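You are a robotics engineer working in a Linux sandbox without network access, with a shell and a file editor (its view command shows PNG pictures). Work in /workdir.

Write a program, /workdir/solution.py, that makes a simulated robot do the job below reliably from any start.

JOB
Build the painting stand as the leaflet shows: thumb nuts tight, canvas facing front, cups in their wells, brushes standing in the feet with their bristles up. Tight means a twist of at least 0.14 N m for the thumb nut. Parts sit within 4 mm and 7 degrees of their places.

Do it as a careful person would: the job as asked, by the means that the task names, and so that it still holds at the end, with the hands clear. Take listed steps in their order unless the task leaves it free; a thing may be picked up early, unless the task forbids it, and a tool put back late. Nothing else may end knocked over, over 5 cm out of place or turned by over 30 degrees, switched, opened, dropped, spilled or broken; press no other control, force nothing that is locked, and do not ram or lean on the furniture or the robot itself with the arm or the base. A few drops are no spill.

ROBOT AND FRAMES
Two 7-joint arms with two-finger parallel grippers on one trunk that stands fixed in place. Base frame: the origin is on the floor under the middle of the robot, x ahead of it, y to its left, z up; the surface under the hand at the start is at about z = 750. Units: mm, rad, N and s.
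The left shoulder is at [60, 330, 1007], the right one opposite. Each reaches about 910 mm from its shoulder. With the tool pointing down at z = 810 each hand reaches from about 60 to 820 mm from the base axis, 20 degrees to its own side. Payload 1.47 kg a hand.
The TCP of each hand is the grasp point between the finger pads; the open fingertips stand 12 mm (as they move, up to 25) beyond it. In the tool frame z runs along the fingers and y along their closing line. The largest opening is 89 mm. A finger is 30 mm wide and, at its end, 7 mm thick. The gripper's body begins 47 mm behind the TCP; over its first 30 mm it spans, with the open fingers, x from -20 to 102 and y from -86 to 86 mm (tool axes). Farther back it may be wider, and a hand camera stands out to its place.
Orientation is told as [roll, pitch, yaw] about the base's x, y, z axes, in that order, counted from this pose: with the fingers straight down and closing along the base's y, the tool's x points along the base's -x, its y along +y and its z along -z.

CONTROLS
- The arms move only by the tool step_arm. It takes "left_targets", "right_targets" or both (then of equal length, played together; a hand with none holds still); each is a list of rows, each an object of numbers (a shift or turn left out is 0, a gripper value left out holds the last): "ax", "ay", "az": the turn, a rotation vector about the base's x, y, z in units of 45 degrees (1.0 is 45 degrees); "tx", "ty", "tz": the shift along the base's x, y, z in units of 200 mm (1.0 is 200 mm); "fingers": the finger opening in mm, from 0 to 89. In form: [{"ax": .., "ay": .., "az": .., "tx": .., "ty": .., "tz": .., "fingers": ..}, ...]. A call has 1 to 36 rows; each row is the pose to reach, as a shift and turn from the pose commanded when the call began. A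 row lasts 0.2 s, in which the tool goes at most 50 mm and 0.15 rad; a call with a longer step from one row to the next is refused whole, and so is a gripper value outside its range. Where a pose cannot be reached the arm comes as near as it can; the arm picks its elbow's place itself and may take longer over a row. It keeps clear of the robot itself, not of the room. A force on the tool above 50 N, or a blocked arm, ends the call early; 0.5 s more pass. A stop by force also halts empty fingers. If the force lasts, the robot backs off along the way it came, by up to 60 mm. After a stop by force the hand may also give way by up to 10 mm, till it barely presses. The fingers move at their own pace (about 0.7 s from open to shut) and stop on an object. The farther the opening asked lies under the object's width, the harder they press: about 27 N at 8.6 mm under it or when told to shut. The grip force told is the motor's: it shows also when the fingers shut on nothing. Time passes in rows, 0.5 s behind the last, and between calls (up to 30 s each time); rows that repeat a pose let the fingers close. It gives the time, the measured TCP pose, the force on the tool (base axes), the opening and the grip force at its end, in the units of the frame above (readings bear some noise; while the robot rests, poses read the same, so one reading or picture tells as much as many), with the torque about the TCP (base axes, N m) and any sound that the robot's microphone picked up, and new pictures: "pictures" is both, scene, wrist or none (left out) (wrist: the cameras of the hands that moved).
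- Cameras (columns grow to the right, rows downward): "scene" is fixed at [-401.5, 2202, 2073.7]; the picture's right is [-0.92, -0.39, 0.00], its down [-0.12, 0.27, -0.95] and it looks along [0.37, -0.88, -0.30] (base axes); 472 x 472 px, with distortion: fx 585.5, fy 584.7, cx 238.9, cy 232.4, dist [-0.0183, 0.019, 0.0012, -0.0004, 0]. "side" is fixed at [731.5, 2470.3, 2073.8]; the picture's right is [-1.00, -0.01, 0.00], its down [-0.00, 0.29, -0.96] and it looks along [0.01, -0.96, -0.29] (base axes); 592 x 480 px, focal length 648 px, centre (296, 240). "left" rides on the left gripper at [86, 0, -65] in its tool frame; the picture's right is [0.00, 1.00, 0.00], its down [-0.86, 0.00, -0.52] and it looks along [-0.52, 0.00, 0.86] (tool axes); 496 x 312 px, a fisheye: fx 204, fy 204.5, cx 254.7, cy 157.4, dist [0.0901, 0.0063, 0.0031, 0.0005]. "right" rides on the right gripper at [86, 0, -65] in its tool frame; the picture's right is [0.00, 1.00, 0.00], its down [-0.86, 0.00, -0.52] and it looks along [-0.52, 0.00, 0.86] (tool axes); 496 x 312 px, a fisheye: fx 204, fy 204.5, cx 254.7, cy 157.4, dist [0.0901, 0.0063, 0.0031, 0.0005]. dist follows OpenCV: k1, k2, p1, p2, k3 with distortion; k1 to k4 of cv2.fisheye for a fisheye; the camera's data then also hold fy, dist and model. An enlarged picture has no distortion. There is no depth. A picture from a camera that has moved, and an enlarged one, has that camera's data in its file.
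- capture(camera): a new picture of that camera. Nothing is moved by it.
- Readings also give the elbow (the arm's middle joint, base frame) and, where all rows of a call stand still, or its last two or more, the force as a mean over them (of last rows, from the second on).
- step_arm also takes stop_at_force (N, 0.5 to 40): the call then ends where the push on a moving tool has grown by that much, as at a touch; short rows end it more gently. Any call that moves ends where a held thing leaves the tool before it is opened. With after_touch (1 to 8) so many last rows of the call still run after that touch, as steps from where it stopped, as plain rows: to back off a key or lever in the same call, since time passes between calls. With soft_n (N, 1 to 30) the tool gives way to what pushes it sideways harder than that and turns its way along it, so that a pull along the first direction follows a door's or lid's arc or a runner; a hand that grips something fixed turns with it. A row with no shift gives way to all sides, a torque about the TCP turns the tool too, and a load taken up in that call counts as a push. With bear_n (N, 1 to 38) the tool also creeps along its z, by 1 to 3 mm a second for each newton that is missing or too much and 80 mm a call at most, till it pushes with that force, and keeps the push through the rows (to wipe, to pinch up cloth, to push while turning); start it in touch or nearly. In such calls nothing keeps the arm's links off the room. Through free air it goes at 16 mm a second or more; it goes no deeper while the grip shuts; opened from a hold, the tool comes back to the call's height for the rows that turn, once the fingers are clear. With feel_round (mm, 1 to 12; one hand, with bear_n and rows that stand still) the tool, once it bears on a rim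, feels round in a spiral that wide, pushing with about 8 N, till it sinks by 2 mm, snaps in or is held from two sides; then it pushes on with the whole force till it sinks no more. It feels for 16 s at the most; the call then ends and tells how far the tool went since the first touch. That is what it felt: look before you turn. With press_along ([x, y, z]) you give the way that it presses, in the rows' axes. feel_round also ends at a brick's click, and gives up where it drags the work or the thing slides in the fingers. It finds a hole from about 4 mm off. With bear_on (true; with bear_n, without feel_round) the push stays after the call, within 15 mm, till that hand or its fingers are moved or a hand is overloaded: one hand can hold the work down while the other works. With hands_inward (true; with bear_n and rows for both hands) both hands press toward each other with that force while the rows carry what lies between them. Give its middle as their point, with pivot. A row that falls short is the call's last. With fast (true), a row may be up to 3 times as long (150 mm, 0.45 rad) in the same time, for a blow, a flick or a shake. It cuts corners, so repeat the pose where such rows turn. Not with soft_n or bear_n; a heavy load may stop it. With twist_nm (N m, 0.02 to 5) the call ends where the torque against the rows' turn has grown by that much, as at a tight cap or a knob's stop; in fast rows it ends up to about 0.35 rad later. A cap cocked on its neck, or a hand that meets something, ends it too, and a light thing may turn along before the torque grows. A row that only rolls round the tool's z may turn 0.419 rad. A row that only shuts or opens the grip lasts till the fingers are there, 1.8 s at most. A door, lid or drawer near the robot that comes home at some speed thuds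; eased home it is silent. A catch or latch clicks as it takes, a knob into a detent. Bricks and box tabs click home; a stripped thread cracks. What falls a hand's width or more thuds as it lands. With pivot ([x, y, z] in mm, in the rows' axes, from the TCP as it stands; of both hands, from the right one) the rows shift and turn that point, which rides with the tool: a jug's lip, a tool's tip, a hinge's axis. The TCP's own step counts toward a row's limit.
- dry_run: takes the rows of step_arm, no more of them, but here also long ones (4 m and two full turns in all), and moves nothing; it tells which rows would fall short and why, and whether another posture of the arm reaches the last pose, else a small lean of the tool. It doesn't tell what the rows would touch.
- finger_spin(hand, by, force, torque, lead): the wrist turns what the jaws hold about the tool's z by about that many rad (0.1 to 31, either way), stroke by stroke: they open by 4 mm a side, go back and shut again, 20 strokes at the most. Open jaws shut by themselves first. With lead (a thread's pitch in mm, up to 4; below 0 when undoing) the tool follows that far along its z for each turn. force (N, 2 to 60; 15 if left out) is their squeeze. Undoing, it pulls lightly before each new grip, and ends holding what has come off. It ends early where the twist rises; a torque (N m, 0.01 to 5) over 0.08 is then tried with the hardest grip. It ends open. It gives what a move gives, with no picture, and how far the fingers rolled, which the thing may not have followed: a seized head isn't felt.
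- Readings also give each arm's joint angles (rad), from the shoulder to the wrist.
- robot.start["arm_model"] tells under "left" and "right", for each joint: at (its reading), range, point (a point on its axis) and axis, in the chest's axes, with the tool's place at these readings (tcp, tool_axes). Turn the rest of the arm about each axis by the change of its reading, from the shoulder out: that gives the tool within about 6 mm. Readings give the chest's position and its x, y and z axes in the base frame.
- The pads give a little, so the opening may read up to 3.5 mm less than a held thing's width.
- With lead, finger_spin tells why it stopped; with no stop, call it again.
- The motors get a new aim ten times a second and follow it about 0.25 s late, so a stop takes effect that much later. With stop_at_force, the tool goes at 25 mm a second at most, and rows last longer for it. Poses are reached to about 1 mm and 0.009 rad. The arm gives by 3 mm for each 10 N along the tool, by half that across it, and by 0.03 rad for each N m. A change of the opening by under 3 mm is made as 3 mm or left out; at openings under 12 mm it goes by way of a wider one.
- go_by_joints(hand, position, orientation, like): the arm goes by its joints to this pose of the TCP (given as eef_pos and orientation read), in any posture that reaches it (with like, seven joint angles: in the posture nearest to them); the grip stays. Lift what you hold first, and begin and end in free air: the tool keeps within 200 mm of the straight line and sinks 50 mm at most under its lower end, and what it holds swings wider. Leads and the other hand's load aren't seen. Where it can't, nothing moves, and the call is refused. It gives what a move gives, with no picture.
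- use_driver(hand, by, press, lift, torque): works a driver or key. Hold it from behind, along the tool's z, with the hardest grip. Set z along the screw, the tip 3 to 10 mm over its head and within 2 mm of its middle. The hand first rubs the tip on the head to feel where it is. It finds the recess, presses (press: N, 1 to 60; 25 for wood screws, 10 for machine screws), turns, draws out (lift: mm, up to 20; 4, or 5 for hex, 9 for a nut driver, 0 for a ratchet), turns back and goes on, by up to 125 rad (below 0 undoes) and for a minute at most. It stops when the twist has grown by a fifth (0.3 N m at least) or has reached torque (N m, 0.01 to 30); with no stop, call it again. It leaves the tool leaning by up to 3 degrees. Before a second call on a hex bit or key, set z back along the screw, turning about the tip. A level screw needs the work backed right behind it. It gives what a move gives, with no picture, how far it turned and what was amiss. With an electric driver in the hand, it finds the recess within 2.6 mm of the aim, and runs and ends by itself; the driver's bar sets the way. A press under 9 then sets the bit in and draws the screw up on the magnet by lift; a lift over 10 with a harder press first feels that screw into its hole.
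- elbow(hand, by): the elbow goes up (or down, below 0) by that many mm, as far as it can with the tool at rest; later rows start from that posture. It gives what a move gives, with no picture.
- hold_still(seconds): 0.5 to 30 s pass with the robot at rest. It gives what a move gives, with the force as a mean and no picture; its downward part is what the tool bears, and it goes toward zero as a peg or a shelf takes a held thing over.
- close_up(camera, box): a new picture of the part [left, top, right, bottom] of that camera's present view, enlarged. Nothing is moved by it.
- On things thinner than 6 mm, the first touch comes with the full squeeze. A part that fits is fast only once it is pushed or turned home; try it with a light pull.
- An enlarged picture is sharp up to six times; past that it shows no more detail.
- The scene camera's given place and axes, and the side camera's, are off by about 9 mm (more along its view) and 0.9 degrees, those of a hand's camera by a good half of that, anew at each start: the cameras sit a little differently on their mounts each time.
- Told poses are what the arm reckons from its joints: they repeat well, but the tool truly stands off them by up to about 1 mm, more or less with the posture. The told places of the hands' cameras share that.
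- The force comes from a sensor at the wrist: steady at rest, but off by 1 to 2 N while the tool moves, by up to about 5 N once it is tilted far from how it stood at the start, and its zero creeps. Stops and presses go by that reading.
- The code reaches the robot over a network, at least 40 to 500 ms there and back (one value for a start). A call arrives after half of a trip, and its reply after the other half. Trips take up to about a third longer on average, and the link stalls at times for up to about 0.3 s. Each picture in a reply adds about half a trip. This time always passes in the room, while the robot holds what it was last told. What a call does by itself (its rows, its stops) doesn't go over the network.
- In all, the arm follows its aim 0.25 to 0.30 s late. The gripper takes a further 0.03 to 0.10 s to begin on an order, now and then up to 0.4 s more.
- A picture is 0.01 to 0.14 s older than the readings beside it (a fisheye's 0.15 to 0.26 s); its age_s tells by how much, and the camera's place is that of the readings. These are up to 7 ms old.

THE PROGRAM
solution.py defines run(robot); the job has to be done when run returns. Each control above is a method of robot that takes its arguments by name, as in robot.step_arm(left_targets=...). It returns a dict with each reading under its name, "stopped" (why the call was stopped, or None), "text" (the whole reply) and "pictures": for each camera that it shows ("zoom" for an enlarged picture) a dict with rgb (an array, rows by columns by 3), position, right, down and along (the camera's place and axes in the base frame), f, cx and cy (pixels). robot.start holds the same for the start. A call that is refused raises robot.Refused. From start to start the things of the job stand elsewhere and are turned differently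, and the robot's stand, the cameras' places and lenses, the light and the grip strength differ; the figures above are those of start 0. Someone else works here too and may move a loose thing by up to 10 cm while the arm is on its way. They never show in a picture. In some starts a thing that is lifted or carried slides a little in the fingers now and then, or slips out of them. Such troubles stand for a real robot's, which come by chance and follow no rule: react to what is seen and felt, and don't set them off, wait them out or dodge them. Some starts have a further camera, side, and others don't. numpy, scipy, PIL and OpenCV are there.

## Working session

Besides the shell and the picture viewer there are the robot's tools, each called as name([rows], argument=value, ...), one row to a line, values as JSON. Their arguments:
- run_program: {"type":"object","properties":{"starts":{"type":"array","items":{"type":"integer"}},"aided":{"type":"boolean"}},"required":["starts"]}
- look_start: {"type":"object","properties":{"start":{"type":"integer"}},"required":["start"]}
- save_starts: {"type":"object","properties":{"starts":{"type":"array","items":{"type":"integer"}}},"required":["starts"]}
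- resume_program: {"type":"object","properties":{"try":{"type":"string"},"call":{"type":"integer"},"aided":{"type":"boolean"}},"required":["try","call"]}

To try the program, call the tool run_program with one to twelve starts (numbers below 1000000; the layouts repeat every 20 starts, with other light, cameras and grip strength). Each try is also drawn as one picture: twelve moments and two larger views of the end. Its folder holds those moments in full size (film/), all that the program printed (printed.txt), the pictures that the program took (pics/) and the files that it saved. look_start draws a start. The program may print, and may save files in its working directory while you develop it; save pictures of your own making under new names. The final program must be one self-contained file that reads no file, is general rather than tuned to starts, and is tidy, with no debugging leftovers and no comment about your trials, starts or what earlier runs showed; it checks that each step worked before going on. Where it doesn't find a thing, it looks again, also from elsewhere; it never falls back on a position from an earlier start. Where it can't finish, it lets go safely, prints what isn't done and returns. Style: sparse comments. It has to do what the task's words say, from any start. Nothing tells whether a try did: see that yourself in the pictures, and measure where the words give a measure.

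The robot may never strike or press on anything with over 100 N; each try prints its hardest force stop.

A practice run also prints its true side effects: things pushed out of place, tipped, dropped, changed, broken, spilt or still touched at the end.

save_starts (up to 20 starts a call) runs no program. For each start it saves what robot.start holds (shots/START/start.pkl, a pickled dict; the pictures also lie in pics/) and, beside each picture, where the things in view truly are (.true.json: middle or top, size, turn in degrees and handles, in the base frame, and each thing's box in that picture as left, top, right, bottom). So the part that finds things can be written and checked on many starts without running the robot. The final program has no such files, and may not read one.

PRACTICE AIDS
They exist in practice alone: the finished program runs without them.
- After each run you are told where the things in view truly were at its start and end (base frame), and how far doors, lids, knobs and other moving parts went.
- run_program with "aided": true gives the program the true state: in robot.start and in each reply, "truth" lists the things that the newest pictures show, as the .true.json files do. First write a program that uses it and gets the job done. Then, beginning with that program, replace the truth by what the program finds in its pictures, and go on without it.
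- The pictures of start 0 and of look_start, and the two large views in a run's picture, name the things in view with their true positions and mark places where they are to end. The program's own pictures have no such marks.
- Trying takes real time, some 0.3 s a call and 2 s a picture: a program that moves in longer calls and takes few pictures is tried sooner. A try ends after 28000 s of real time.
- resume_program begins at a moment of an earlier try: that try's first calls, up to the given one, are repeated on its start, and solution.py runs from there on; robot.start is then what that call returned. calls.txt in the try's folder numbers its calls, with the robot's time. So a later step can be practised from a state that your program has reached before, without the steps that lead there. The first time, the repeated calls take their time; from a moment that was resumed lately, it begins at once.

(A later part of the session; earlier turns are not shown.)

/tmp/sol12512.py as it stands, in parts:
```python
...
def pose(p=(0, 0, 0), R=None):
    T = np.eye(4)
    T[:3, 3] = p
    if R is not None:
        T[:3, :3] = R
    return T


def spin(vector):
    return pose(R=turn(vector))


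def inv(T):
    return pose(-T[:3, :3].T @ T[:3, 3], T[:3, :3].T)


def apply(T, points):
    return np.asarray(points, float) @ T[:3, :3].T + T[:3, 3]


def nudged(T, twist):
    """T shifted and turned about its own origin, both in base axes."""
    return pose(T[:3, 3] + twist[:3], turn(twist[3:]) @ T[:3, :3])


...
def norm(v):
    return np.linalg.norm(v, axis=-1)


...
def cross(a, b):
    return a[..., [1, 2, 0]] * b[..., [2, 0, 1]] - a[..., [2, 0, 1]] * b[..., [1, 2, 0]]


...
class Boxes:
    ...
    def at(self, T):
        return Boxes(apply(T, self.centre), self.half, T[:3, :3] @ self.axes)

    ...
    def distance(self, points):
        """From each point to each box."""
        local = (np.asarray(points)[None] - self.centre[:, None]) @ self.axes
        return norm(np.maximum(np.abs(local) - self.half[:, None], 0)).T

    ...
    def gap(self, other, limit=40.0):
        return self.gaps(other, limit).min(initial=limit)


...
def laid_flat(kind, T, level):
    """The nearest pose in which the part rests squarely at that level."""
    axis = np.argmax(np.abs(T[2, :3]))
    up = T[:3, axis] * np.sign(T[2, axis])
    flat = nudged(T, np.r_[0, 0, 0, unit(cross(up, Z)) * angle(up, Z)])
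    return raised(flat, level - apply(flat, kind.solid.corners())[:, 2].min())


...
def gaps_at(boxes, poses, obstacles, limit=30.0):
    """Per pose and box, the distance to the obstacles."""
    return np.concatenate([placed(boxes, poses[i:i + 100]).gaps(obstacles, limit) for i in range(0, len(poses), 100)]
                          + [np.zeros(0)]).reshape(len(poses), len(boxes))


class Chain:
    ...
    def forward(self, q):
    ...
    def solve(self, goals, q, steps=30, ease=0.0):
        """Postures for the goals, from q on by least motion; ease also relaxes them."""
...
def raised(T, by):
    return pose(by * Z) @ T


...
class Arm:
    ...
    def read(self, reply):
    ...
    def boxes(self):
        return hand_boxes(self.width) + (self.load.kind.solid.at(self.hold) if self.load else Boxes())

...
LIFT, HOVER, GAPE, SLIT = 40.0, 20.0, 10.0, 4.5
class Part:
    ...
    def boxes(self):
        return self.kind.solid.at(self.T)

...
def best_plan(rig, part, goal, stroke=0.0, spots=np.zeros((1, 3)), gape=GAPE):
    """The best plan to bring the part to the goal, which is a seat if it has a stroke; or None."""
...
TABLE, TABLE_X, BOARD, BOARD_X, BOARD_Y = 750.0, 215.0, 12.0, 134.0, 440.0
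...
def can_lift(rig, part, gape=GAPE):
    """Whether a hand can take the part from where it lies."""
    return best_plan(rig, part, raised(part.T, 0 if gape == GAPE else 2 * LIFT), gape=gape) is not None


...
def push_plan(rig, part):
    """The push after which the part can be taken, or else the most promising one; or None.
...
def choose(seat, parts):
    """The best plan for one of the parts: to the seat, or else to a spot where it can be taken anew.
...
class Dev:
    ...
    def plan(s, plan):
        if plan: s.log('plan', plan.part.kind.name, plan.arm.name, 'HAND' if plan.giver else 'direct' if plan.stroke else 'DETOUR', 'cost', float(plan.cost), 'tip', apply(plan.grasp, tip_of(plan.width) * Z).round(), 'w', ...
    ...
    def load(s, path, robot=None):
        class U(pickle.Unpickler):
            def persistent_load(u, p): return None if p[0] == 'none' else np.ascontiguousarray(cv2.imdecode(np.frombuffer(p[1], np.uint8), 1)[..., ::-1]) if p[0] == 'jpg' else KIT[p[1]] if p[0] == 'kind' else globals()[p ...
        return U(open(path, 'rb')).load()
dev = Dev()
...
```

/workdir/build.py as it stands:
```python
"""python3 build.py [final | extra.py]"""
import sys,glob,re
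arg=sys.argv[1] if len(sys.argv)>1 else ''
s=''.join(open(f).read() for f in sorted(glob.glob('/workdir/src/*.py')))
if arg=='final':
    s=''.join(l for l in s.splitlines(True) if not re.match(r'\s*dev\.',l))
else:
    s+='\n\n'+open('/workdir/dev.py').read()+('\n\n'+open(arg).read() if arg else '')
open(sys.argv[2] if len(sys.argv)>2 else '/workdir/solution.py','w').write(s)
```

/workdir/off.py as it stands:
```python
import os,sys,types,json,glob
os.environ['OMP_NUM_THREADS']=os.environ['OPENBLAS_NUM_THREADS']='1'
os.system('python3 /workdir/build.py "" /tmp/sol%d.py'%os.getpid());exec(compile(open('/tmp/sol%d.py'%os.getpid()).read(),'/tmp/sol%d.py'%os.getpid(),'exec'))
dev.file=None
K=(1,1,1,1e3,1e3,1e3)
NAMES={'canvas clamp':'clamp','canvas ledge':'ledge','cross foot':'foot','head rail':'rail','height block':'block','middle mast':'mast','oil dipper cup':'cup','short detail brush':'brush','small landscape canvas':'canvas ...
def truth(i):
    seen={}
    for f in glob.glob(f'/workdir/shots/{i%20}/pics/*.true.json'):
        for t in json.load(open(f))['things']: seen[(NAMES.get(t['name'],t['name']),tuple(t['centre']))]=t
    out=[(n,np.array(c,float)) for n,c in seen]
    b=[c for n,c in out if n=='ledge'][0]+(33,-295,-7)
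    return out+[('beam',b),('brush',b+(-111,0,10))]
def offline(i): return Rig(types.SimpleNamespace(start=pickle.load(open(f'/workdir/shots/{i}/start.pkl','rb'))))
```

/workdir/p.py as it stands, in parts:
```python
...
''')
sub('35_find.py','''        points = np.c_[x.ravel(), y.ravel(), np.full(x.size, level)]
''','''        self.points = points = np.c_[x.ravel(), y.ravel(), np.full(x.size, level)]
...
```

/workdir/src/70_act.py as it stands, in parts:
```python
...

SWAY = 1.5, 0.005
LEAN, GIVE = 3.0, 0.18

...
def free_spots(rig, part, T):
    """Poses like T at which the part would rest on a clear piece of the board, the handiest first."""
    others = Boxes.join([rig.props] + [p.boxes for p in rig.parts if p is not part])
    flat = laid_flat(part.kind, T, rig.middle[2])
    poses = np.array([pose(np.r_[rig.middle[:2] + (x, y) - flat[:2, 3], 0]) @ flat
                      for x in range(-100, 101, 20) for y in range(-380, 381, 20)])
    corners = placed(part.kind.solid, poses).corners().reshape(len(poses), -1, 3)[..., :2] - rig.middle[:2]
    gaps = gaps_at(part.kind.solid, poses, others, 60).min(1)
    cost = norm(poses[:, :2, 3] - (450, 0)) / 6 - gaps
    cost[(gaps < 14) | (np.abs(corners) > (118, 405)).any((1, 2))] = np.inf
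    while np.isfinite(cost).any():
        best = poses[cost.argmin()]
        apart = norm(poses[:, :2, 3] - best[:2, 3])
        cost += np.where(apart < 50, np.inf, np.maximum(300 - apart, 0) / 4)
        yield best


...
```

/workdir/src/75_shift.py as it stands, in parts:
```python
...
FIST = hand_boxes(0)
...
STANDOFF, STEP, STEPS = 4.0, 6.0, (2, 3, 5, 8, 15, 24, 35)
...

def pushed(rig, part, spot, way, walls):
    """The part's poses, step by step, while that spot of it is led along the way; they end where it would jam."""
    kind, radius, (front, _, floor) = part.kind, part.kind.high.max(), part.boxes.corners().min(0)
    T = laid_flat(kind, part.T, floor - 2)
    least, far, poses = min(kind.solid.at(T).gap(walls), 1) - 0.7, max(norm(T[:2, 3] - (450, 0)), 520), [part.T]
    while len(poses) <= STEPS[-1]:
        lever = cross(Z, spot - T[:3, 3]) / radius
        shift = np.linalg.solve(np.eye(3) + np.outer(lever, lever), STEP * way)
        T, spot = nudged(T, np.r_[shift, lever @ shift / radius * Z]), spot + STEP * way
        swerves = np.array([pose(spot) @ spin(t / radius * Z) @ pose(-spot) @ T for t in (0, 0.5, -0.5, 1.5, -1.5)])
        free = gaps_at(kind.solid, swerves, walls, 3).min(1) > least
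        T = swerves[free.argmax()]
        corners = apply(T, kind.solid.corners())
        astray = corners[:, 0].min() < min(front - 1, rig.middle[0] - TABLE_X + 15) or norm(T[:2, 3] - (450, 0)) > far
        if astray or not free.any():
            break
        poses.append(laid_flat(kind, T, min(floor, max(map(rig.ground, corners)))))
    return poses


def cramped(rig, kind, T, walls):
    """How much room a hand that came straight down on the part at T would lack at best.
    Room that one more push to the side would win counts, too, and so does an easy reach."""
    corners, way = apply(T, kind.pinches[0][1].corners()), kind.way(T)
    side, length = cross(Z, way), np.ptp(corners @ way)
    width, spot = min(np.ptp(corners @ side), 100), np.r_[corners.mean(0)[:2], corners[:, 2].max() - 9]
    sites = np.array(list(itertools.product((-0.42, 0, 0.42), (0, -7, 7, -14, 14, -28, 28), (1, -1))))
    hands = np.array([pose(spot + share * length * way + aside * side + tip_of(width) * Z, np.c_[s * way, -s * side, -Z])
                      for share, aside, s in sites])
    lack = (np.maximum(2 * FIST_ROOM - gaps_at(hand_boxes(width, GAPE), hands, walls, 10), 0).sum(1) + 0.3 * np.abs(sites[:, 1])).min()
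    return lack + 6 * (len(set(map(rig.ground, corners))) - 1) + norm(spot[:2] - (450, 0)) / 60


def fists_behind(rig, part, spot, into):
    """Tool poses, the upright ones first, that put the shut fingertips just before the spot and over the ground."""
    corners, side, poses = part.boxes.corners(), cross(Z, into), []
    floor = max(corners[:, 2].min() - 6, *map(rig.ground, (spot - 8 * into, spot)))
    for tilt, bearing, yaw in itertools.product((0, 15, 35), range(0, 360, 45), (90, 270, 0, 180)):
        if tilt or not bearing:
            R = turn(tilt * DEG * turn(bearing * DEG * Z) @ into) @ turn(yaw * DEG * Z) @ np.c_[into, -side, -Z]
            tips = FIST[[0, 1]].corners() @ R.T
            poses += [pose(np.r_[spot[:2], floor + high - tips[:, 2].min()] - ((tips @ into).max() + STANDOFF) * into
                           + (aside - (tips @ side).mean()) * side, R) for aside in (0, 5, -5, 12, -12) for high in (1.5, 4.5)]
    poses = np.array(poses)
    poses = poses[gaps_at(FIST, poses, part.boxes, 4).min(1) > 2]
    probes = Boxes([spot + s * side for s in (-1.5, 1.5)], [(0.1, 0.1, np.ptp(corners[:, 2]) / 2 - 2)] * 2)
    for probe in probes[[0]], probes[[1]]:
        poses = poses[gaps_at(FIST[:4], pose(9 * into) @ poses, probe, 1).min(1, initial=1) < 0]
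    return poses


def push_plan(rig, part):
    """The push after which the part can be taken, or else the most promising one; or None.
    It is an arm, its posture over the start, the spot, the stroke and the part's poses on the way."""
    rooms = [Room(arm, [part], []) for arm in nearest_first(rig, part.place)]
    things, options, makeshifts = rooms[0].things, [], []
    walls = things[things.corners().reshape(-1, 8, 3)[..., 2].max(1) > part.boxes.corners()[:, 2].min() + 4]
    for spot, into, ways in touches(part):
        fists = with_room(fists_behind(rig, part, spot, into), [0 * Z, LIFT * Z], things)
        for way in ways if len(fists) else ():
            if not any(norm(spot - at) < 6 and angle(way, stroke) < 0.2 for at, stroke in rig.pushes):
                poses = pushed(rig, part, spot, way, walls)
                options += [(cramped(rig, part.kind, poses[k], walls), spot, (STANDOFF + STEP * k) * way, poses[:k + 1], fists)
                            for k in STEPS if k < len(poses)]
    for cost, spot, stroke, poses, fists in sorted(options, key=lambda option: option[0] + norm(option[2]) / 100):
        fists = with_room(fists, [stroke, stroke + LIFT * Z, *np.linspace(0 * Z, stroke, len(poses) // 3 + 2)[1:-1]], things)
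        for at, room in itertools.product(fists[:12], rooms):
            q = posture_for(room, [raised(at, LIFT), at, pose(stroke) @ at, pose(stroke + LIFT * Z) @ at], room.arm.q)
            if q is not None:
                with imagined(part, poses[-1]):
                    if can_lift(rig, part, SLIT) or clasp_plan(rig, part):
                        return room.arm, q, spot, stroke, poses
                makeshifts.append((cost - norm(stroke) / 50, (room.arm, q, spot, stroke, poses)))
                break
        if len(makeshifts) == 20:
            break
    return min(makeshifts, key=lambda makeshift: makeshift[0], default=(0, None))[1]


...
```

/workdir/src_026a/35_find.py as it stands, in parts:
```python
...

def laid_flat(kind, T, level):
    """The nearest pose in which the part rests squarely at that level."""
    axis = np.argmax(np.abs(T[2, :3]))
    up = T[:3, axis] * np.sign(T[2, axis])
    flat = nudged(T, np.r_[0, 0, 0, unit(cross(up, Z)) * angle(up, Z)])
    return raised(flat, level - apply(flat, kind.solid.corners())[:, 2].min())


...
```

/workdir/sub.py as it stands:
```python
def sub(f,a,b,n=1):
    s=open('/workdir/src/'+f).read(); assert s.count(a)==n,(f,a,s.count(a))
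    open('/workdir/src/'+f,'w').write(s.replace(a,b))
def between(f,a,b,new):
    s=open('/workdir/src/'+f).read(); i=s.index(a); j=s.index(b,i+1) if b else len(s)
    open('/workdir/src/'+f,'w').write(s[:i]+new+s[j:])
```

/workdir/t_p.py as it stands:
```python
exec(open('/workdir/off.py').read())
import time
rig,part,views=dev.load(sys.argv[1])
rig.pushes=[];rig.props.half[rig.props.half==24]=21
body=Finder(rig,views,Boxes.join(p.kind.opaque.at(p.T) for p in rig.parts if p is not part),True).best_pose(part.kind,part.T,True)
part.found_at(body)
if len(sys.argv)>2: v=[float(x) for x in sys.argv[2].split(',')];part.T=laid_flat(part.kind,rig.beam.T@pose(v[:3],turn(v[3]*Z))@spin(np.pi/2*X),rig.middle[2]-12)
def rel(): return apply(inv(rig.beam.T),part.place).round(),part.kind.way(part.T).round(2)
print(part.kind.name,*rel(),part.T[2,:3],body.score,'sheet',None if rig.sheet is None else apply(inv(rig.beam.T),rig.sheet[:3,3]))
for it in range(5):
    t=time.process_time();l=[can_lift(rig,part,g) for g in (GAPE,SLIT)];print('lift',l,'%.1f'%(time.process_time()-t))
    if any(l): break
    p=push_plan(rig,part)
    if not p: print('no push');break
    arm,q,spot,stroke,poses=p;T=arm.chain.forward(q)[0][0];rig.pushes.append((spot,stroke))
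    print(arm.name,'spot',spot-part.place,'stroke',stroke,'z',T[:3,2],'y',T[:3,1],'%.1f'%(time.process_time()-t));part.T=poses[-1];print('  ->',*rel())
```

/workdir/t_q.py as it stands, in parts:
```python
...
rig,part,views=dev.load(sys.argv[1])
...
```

```bash
cd /workdir && cat > e.py <<'EOF'
from sub import *
f='75_shift.py'
between(f,"def pushed(rig, part","def cramped(",'''def pushed(rig, part, spot, way, walls):
    """The part's poses, step by step, while that spot of it is led along the way; they end where it would jam.
    If it leans on something, it falls flat once it has come away from that."""
    kind, radius, (front, _, floor) = part.kind, part.kind.high.max(), part.boxes.corners().min(0)
    T = first = laid_flat(kind, part.T, floor - 2)
    least, propped = min(kind.solid.at(T).gap(walls), 1) - 0.7, walls.distance([part.place]).min() + 8
    poses, far = [part.T], max(norm(T[:2, 3] - HANDY), 520)
    while len(poses) <= STEPS[-1]:
        lever = cross(Z, spot - T[:3, 3]) / radius
        shift = np.linalg.solve(np.eye(3) + np.outer(lever, lever), STEP * way)
        T, spot = nudged(T, np.r_[shift, lever @ shift / radius * Z]), spot + STEP * way
        swerves = np.array([pose(spot) @ spin(t / radius * Z) @ pose(-spot) @ T for t in (0, 0.5, -0.5, 1.5, -1.5)])
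        free = gaps_at(kind.solid, swerves, walls, 3).min(1) > least
        T = swerves[free.argmax()]
        corners, moved = apply(T, kind.solid.corners()), T @ inv(first) @ part.T
        if not free.any() or corners[:, 0].min() < min(front - 1, rig.middle[0] - TABLE_X + 15) or norm(T[:2, 3] - HANDY) > far:
            break
        leans = not part.flat and walls.distance([moved[:3, 3]]).min() < propped
        poses.append(moved if leans else laid_flat(kind, T, min(floor, max(map(rig.ground, corners)))))
    return poses


''')
sub(f,"norm(spot[:2] - (450, 0)) / 60","norm(spot[:2] - HANDY) / 60")
sub('70_act.py',"norm(poses[:, :2, 3] - (450, 0)) / 6","norm(poses[:, :2, 3] - HANDY) / 6")
sub('70_act.py',"SWAY = 1.5, 0.005\n","SWAY, HANDY = (1.5, 0.005), (450, 0)\n")
EOF
PYTHONPATH=. python3 e.py;  (timeout 500 python3 fake.py 18 > /tmp/a.txt 2>&1 & (python3 t_q.py runs/025_start5/k0531_inspect.pkl; python3 t_q.py runs/025_start15/k0658_inspect.pkl )> /tmp/b.txt 2>&1; wait); cat /tmp/a.txt /tmp/b.txt | cut -c1-220
```

```text
18 92s rail push[-20. -92.] R-HAN2
canvas [ 178. -185.   31.] [-0.1  1.   0. ] [-0.67  0.04  0.74] 0.8834100472351865
push [ 38.82 -73.37   0.  ] [-4.99 51.76  0.  ]
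  -> [ 164. -144.   35.] [-0.25  0.97  0.  ] [-0.  0.  1.] 5s
[0 0s c7] plan canvas right direct cost 2.79 tip [ 0. 17. 19.] w 16.00 pick z [-0.06  0.25 -0.97] put z [-0.    0.26 -0.97] x [ 0.   -0.97 -0.26] up [-0.  0.  1.] [0. 0. 1.]
canvas [  68. -258.   29.] [-0.19  0.98  0.  ] [-0.99  0.02  0.15] 0.013064234245881219
push [ 61.33 -49.33   0.  ] [-33.36  -6.57   0.  ]
  -> [  47. -255.   29.] [-0.03  1.    0.  ] [-0.99  0.02  0.15] 3s
roll
  -> [   7. -255.   50.] [-0.03  1.   -0.  ] [-0. -0.  1.] 1s
[0 0s c6] plan canvas right direct cost 2.70 tip [ 0.  0. 19.] w 16.00 pick z [-0.01  0.26 -0.97] put z [ 0.    0.26 -0.97] x [-0.   -0.97 -0.26] up [-0. -0.  1.] [ 0. -0.  1.]
```

```bash
cd /workdir && cat > e.py <<'EOF'
from sub import *
f='75_shift.py'
sub(f,"    return lack + 6 * (len(set(map(rig.ground, corners))) - 1) + norm(spot[:2] - HANDY) / 60",
"    split, apart = len(set(map(rig.ground, corners))) > 1, min(walls.distance([T[:3, 3]]).min(), 40)\n    return lack + 6 * split - apart / 8 + norm(spot[:2] - HANDY) / 60")
EOF
PYTHONPATH=. python3 e.py;  f=runs/025_start14/k0484_inspect.pkl; (timeout 500 python3 fake.py 18 > /tmp/a.txt 2>&1 & (python3 t_p.py $f; for v in 141,0,-6,0 153,20,-6,0.1 160,0,-6,3.14 141,-60,-6,3.14; do echo == $v; python3 t_p.py $f $v; done) > /tmp/b.txt 2>&1; wait); cat /tmp/a.txt /tmp/b.txt | grep -v spot | cut -c1-220; python3 build.py h3.py; cp -r src src_026
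```

```text
18 92s rail push[-34.  -0.] R-HAN2
post [148.  63.  -6.] [ 0.06 -1.   -0.  ] [ 1. -0. -0.] 0.8467542335856952 sheet [173.95  19.45 -12.  ]
lift [False, False] 0.4
  -> [151. 206.  -6.] [ 0.09 -1.   -0.  ]
lift [False, False] 0.1
  -> [159. 179.  -6.] [ 0.04 -1.   -0.  ]
lift [True, True] 0.5
== 141,0,-6,0
post [141.  -0.  -6.] [ 0. -1.  0.] [-0.  1.  0.] 0.8467542335856952 sheet [173.95  19.45 -12.  ]
lift [False, False] 0.4
  -> [141. 210.  -6.] [ 0. -1.  0.]
lift [False, False] 0.1
  -> [150. 187.  -6.] [-0.08 -1.    0.  ]
lift [True, True] 0.5
== 153,20,-6,0.1
post [153.  20.  -6.] [ 0.1  -0.99  0.  ] [-0.  1.  0.] 0.8467542335856952 sheet [173.95  19.45 -12.  ]
lift [False, False] 0.4
  -> [153. 164.  -6.] [ 0.11 -0.99  0.  ]
lift [False, False] 0.1
  -> [153. 254.  -6.] [ 0.11 -0.99  0.  ]
lift [False, True] 0.2
== 160,0,-6,3.14
post [160.  -0.  -6.] [-0.  1. -0.] [ 0.  1. -0.] 0.8467542335856952 sheet [173.95  19.45 -12.  ]
lift [False, False] 0.5
  -> [156. 210.  -6.] [ 0.06  1.   -0.  ]
lift [True, True] 0.5
== 141,-60,-6,3.14
post [141. -60.  -6.] [-0.  1. -0.] [ 0.  1. -0.] 0.8467542335856952 sheet [173.95  19.45 -12.  ]
lift [False, False] 0.5
  -> [ 146. -270.   -6.] [ 0.05  1.   -0.  ]
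lift [False, False] 0.1
  -> [ 173. -204.   -6.] [-0.24  0.97 -0.  ]
lift [True, True] 0.9
```

```bash
cd /workdir && cat > t_r.py <<'EOF'
exec(open('/workdir/off.py').read())
f=sorted(glob.glob('runs/025_start18/k*_clamp.pkl'))[-1];print(f)
rig,seats=dev.load(f);rig.pushes=[]
part=next(p for p in rig.parts if p.kind.name=='rail');seat=next(s for s in seats if s.title=='rail')
print(part.T,rig.middle,part.flat)
arm,q,spot,stroke,poses=push_plan(rig,part);T=arm.chain.forward(q)[0][0]
print(arm.name,spot-part.place,stroke,raised(T,-LIFT),poses[-1])
part.T=poses[-1]
print(can_lift(rig,part),can_lift(rig,part,SLIT))
dev.plan(best_plan(rig,part,part.T));dev.plan(choose(seat,[part]))
EOF
python3 t_r.py
```

```text
runs/025_start18/k0668_clamp.pkl
[[  0.69   0.    -0.72 282.81]
 [ -0.     1.     0.   222.84]
 [  0.72  -0.     0.69 762.26]
 [  0.     0.     0.     1.  ]] [425.2   19.21 761.86] False
right [12.65 -0.04  0.  ] [-34.     0.09   0.  ] [[  0.     1.     0.   306.95]
 [  1.    -0.    -0.   222.78]
 [  0.    -0.    -1.   787.62]
 [  0.     0.     0.     1.  ]] [[  0.     0.    -1.   252.81]
 [ -0.     1.     0.   222.93]
 [  1.    -0.     0.   761.41]
 [  0.     0.     0.     1.  ]]
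True True
[0 0s c7] plan rail right DETOUR cost 1.17 tip [-3.  1.  0.] w 12.00 pick z [ 0.    0.26 -0.97] put z [ 0.    0.26 -0.97] x [0.   0.97 0.26] up [ 1. -0.  0.] [ 1. -0.  0.]
[0 0s c23] plan rail right HAND cost 2.07 tip [  0.   0. -14.] w 24.00 pick z [-0.22  0.64 -0.73] put z [ 0. -0. -1.] x [-0. -1.  0.] up [ 0.68 -0.04  0.73] [ 0. -0.  1.]
```

```bash
cd /workdir && cat > e.py <<'EOF'
from sub import *
sub('35_find.py','''def laid_flat(kind, T, level):
    """The nearest pose in which the part rests squarely at that level."""
    axis = np.argmax(np.abs(T[2, :3]))
''','''def laid_flat(kind, T, level, falling=False):
    """The pose in which the part rests squarely at that level: the nearest one, or the one that it would fall into."""
    axis = np.argmax(np.abs(T[2, :3]) / (kind.high - kind.low) ** falling)
''')
f='75_shift.py'
sub(f,"T = first = laid_flat(kind, part.T, floor - 2)","T = first = laid_flat(kind, part.T, floor - 2, True)")
sub(f,"    poses = poses[gaps_at(FIST, poses, part.boxes, 4).min(1) > 2]\n","    poses = poses[(gaps_at(FIST, poses, part.boxes, 4).min(1) > 2) & (part.flat or floor < spot[2] - 3)]\n")
EOF
PYTHONPATH=. python3 e.py; python3 t_r.py;  python3 t_q.py runs/025_start5/k0531_inspect.pkl | cut -c1-200
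```

```text
runs/025_start18/k0668_clamp.pkl
[[  0.69   0.    -0.72 282.81]
 [ -0.     1.     0.   222.84]
 [  0.72  -0.     0.69 762.26]
 [  0.     0.     0.     1.  ]] [425.2   19.21 761.86] False
right [ -0.23 -84.01   0.  ] [-43.91 209.45   0.  ] [[  0.     1.     0.   277.52]
 [  1.    -0.    -0.   119.35]
 [  0.    -0.    -1.   778.62]
 [  0.     0.     0.     1.  ]] [[  0.95   0.33  -0.   267.01]
 [ -0.33   0.95   0.   423.98]
 [  0.    -0.     1.   755.41]
 [  0.     0.     0.     1.  ]]
True True
[0 0s c4] plan rail left DETOUR cost 4.75 tip [ 0. 69. -3.] w 24.00 pick z [ 0. -0. -1.] put z [ 0. -0. -1.] x [ 0.33  0.95 -0.  ] up [ 0. -0.  1.] [ 0. -0.  1.]
[0 0s c5] plan rail right direct cost 4.57 tip [ -0. -20.  -0.] w 24.00 pick z [ 0.08  0.24 -0.97] put z [ 0.    0.26 -0.97] x [-0.   -0.97 -0.26] up [ 0. -0.  1.] [ 0. -0.  1.]
canvas [ 178. -185.   31.] [-0.1  1.   0. ] [-0.67  0.04  0.74] 0.8834100472351865
push [-24.07 -79.44   0.  ] [-3.27 33.84  0.  ]
  -> [ 182. -158.   31.] [-0.01  1.    0.  ] [-0.67  0.04  0.74] 10s
push [-30.45 -77.22   0.  ] [ -3.16 213.98   0.  ]
  -> [230.  -3.  31.] [0.8  0.61 0.  ] [-0.67  0.04  0.74] 8s
[0 0s c24] plan canvas right DETOUR cost 11.10 tip [  0. -72.   3.] w 16.00 pick z [ 0.5   0.8  -0.33] put z [ 0.61  0.61 -0.5 ] x [0.35 0.35 0.87] up [-0.67  0.04  0.74] [0. 0. 1.]
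gape 10.0
  -> [  -0. -220.   50.] [0.71 0.71 0.  ] [0. 0. 1.] 4s
[0 0s c25] plan canvas right direct cost 2.75 tip [ 0.  0. 19.] w 16.00 pick z [ 0.18  0.18 -0.97] put z [-0.    0.26 -0.97] x [ 0.   -0.97 -0.26] up [0. 0. 1.] [0. 0. 1.]
```

```bash
cd /workdir && cat > e.py <<'EOF'
from sub import *
f='75_shift.py'
sub(f,"min(walls.distance([T[:3, 3]]).min(), 40)","min(walls.distance([T[:3, 3]]).min(), 28)")
sub(f,"option[0] + norm(option[2]) / 100","option[0] + norm(option[2]) / 70")
EOF
PYTHONPATH=. python3 e.py; f=runs/025_start14/k0484_inspect.pkl; (python3 t_r.py > /tmp/a.txt 2>&1 & (python3 t_p.py $f; for v in 141,0,-6,0 153,20,-6,0.1 160,0,-6,3.14 141,-60,-6,3.14; do echo == $v; python3 t_p.py $f $v; done) > /tmp/b.txt 2>&1; wait); cat /tmp/a.txt /tmp/b.txt | grep -v spot | cut -c1-220
```

```text
runs/025_start18/k0668_clamp.pkl
[[  0.69   0.    -0.72 282.81]
 [ -0.     1.     0.   222.84]
 [  0.72  -0.     0.69 762.26]
 [  0.     0.     0.     1.  ]] [425.2   19.21 761.86] False
right [ -0.23 -84.01   0.  ] [-43.91 209.45   0.  ] [[  0.     1.     0.   277.52]
 [  1.    -0.    -0.   119.35]
 [  0.    -0.    -1.   778.62]
 [  0.     0.     0.     1.  ]] [[  0.95   0.33  -0.   267.01]
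 [ -0.33   0.95   0.   423.98]
 [  0.    -0.     1.   755.41]
 [  0.     0.     0.     1.  ]]
True True
[0 0s c3] plan rail left DETOUR cost 4.75 tip [ 0. 69. -3.] w 24.00 pick z [ 0. -0. -1.] put z [ 0. -0. -1.] x [ 0.33  0.95 -0.  ] up [ 0. -0.  1.] [ 0. -0.  1.]
[0 0s c4] plan rail right direct cost 4.57 tip [ -0. -20.  -0.] w 24.00 pick z [ 0.08  0.24 -0.97] put z [ 0.    0.26 -0.97] x [-0.   -0.97 -0.26] up [ 0. -0.  1.] [ 0. -0.  1.]
post [148.  63.  -6.] [ 0.06 -1.   -0.  ] [ 1. -0. -0.] 0.8467542335856952 sheet [173.95  19.45 -12.  ]
lift [False, False] 0.4
  -> [151. 206.  -6.] [ 0.09 -1.   -0.  ]
lift [False, False] 0.1
  -> [159. 179.  -6.] [ 0.04 -1.   -0.  ]
lift [True, True] 0.4
== 141,0,-6,0
post [141.  -0.  -6.] [ 0. -1.  0.] [-0.  1.  0.] 0.8467542335856952 sheet [173.95  19.45 -12.  ]
lift [False, False] 0.4
  -> [141. 210.  -6.] [ 0. -1.  0.]
lift [False, False] 0.1
  -> [150. 187.  -6.] [-0.08 -1.    0.  ]
lift [True, True] 0.5
== 153,20,-6,0.1
post [153.  20.  -6.] [ 0.1  -0.99  0.  ] [-0.  1.  0.] 0.8467542335856952 sheet [173.95  19.45 -12.  ]
lift [False, False] 0.4
  -> [153. 164.  -6.] [ 0.11 -0.99  0.  ]
lift [False, False] 0.1
  -> [153. 254.  -6.] [ 0.11 -0.99  0.  ]
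lift [False, True] 0.2
== 160,0,-6,3.14
post [160.  -0.  -6.] [-0.  1. -0.] [ 0.  1. -0.] 0.8467542335856952 sheet [173.95  19.45 -12.  ]
lift [False, False] 0.4
  -> [156. 210.  -6.] [ 0.06  1.   -0.  ]
lift [True, True] 0.5
== 141,-60,-6,3.14
post [141. -60.  -6.] [-0.  1. -0.] [ 0.  1. -0.] 0.8467542335856952 sheet [173.95  19.45 -12.  ]
lift [False, False] 0.4
  -> [ 146. -270.   -6.] [ 0.05  1.   -0.  ]
lift [False, False] 0.1
  -> [ 173. -204.   -6.] [-0.24  0.97 -0.  ]
lift [True, True] 0.8
```

```bash
cd /workdir && ls && wc -l src/*.py && cat h3.py && cat build.py
```

```text
build.py
d0000_after.jpg
dev.py
dims.py
dr.py
e.py
e0.py
e1.py
e2.py
e3.py
e4.py
e5.py
explib.py
f1.txt
f2.txt
fake.py
h1.py
h2.py
h3.py
lost.py
mont.py
off.py
p.py
pics
rect.py
rigs
runs
shots
slips.py
sm.py
solution.py
src
src_015
src_016
src_017
src_018
src_024
src_025
src_026
src_026a
start0
sub.py
t_all.sh
t_beam.py
t_c.py
t_cup.py
t_drop.py
t_f.py
t_fat.py
t_grp.py
t_h.py
t_i.py
t_nut.py
t_p.py
t_plan.py
t_q.py
t_r.py
t_rec.py
t_rim.py
t_see.py
t_u.py
t_watch.py
t_way.py
tl.py
tx.py
v
vv.py
   172 src/00_head.py
   120 src/10_shape.py
   131 src/15_kinds.py
    25 src/20_paint.py
   214 src/30_fit.py
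   306 src/35_find.py
   136 src/36_hunt.py
   145 src/40_kin.py
   125 src/45_arm.py
   375 src/50_plan.py
   285 src/60_look.py
   258 src/70_act.py
   325 src/75_shift.py
   358 src/80_job.py
  2975 total
START=int(os.getcwd().split('start')[-1].split('/')[0]) if 'start' in os.getcwd() else 0
RNG=np.random.default_rng(START+int(time.time())%100000)
P_DROP=0.35
_build_in,_travel=build_in,travel
dev.drop=None; dev.dropped=set()
def build_in(plan,seat):
    dev.drop=None
    if seat.title not in dev.dropped and plan.part.lift and not plan.giver:
        dev.dropped.add(seat.title)
        if RNG.random()<{'canvas':1,'cup':.4,'brush':.4,'post':1 if seat.title[0]=='l' else .4}.get(seat.kind.name,0): dev.drop=plan
    try: return _build_in(plan,seat)
    finally: dev.drop=None
def travel(arm,goal):
    plan=dev.drop
    if not(plan and arm.load): return _travel(arm,goal)
    dev.drop=None
    rig,name=arm.rig,plan.part.kind.name
    if name in('post','brush') or name=='canvas' and RNG.random()<.6:
        room=Room(arm,[plan.part],[])
        for _ in range(60):
            if name=='canvas':
                flat=plan.start@spin(RNG.choice((-1,1))*np.pi/2*Y)
                spots=list(itertools.islice(free_spots(rig,plan.part,flat),3))
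                if not spots: break
                spot=spots[RNG.integers(len(spots))]
                g=nudged(spot,np.r_[0,0,50,0.55*turn_of(plan.start@inv(flat))])
            else:
                g=pose(apply(rig.beam.T,(RNG.uniform(143,168),RNG.uniform(-150,150),RNG.uniform(15,70))),turn(RNG.normal()*.05*Z)@plan.start[:3,:3])
            aside=Plan(arm,plan.part,plan.start,inv(arm.hold),plan.width,g,0.0)
            if aside.can_put(room,arm.q):
                _travel(arm,aside.put); arm.grip(plan.width+10); arm.rest(); arm.grip(plan.shut)
                dev.log('DROP',name,'aimed','at',plan.part.place.round(),'w',arm.width)
                raise Trouble('dropped on purpose')
    room=Room(arm); path=route(arm,goal,room,20) or route(arm,goal,room,8)
    if path is None: return _travel(arm,goal)
    L=0 if RNG.random()<0.2 else RNG.uniform(60,330)
    qs=np.concatenate([np.linspace(a,b,40) for a,b in zip([arm.q]+path,path)])
    Ts=arm.chain.forward(qs)[0]; s=np.r_[0,np.cumsum(norm(np.diff(Ts[:,:3,3],axis=0)))]
    L=min(L,s[-1]); k=np.searchsorted(s,L); k0=np.searchsorted(s,max(L-70,0))
    if k0>2: _travel(arm,qs[k0])
    poses=through([arm.aim,*Ts[k0+1:k+1:max((k-k0)//2,1)]],40)[-30:] if k>k0 else []
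    poses=list(poses)+[poses[-1] if len(poses) else arm.aim]*3
    try:
        rows=[row_for(arm.aim,T,plan.width+12 if i>=len(poses)-5 else None) for i,T in enumerate(poses)]
        arm.call('step_arm',**{arm.name+'_targets':rows})
    except Trouble: arm.grip(plan.width+12)
    arm.aim=arm.T.copy(); arm.rest(); arm.grip(plan.shut)
    dev.log('DROP',plan.part.kind.name,'L',float(L),'at',plan.part.place.round(),'w',arm.width)
    raise Trouble('dropped on purpose')

_leaflet=leaflet
def leaflet(rig): return [s for s in _leaflet(rig) if s.kind.name not in('clamp','rail','mast','washer','nut')]
"""python3 build.py [final | extra.py]"""
import sys,glob,re
arg=sys.argv[1] if len(sys.argv)>1 else ''
s=''.join(open(f).read() for f in sorted(glob.glob('/workdir/src/*.py')))
if arg=='final':
    s=''.join(l for l in s.splitlines(True) if not re.match(r'\s*dev\.',l))
else:
    s+='\n\n'+open('/workdir/dev.py').read()+('\n\n'+open(arg).read() if arg else '')
open(sys.argv[2] if len(sys.argv)>2 else '/workdir/solution.py','w').write(s)
```

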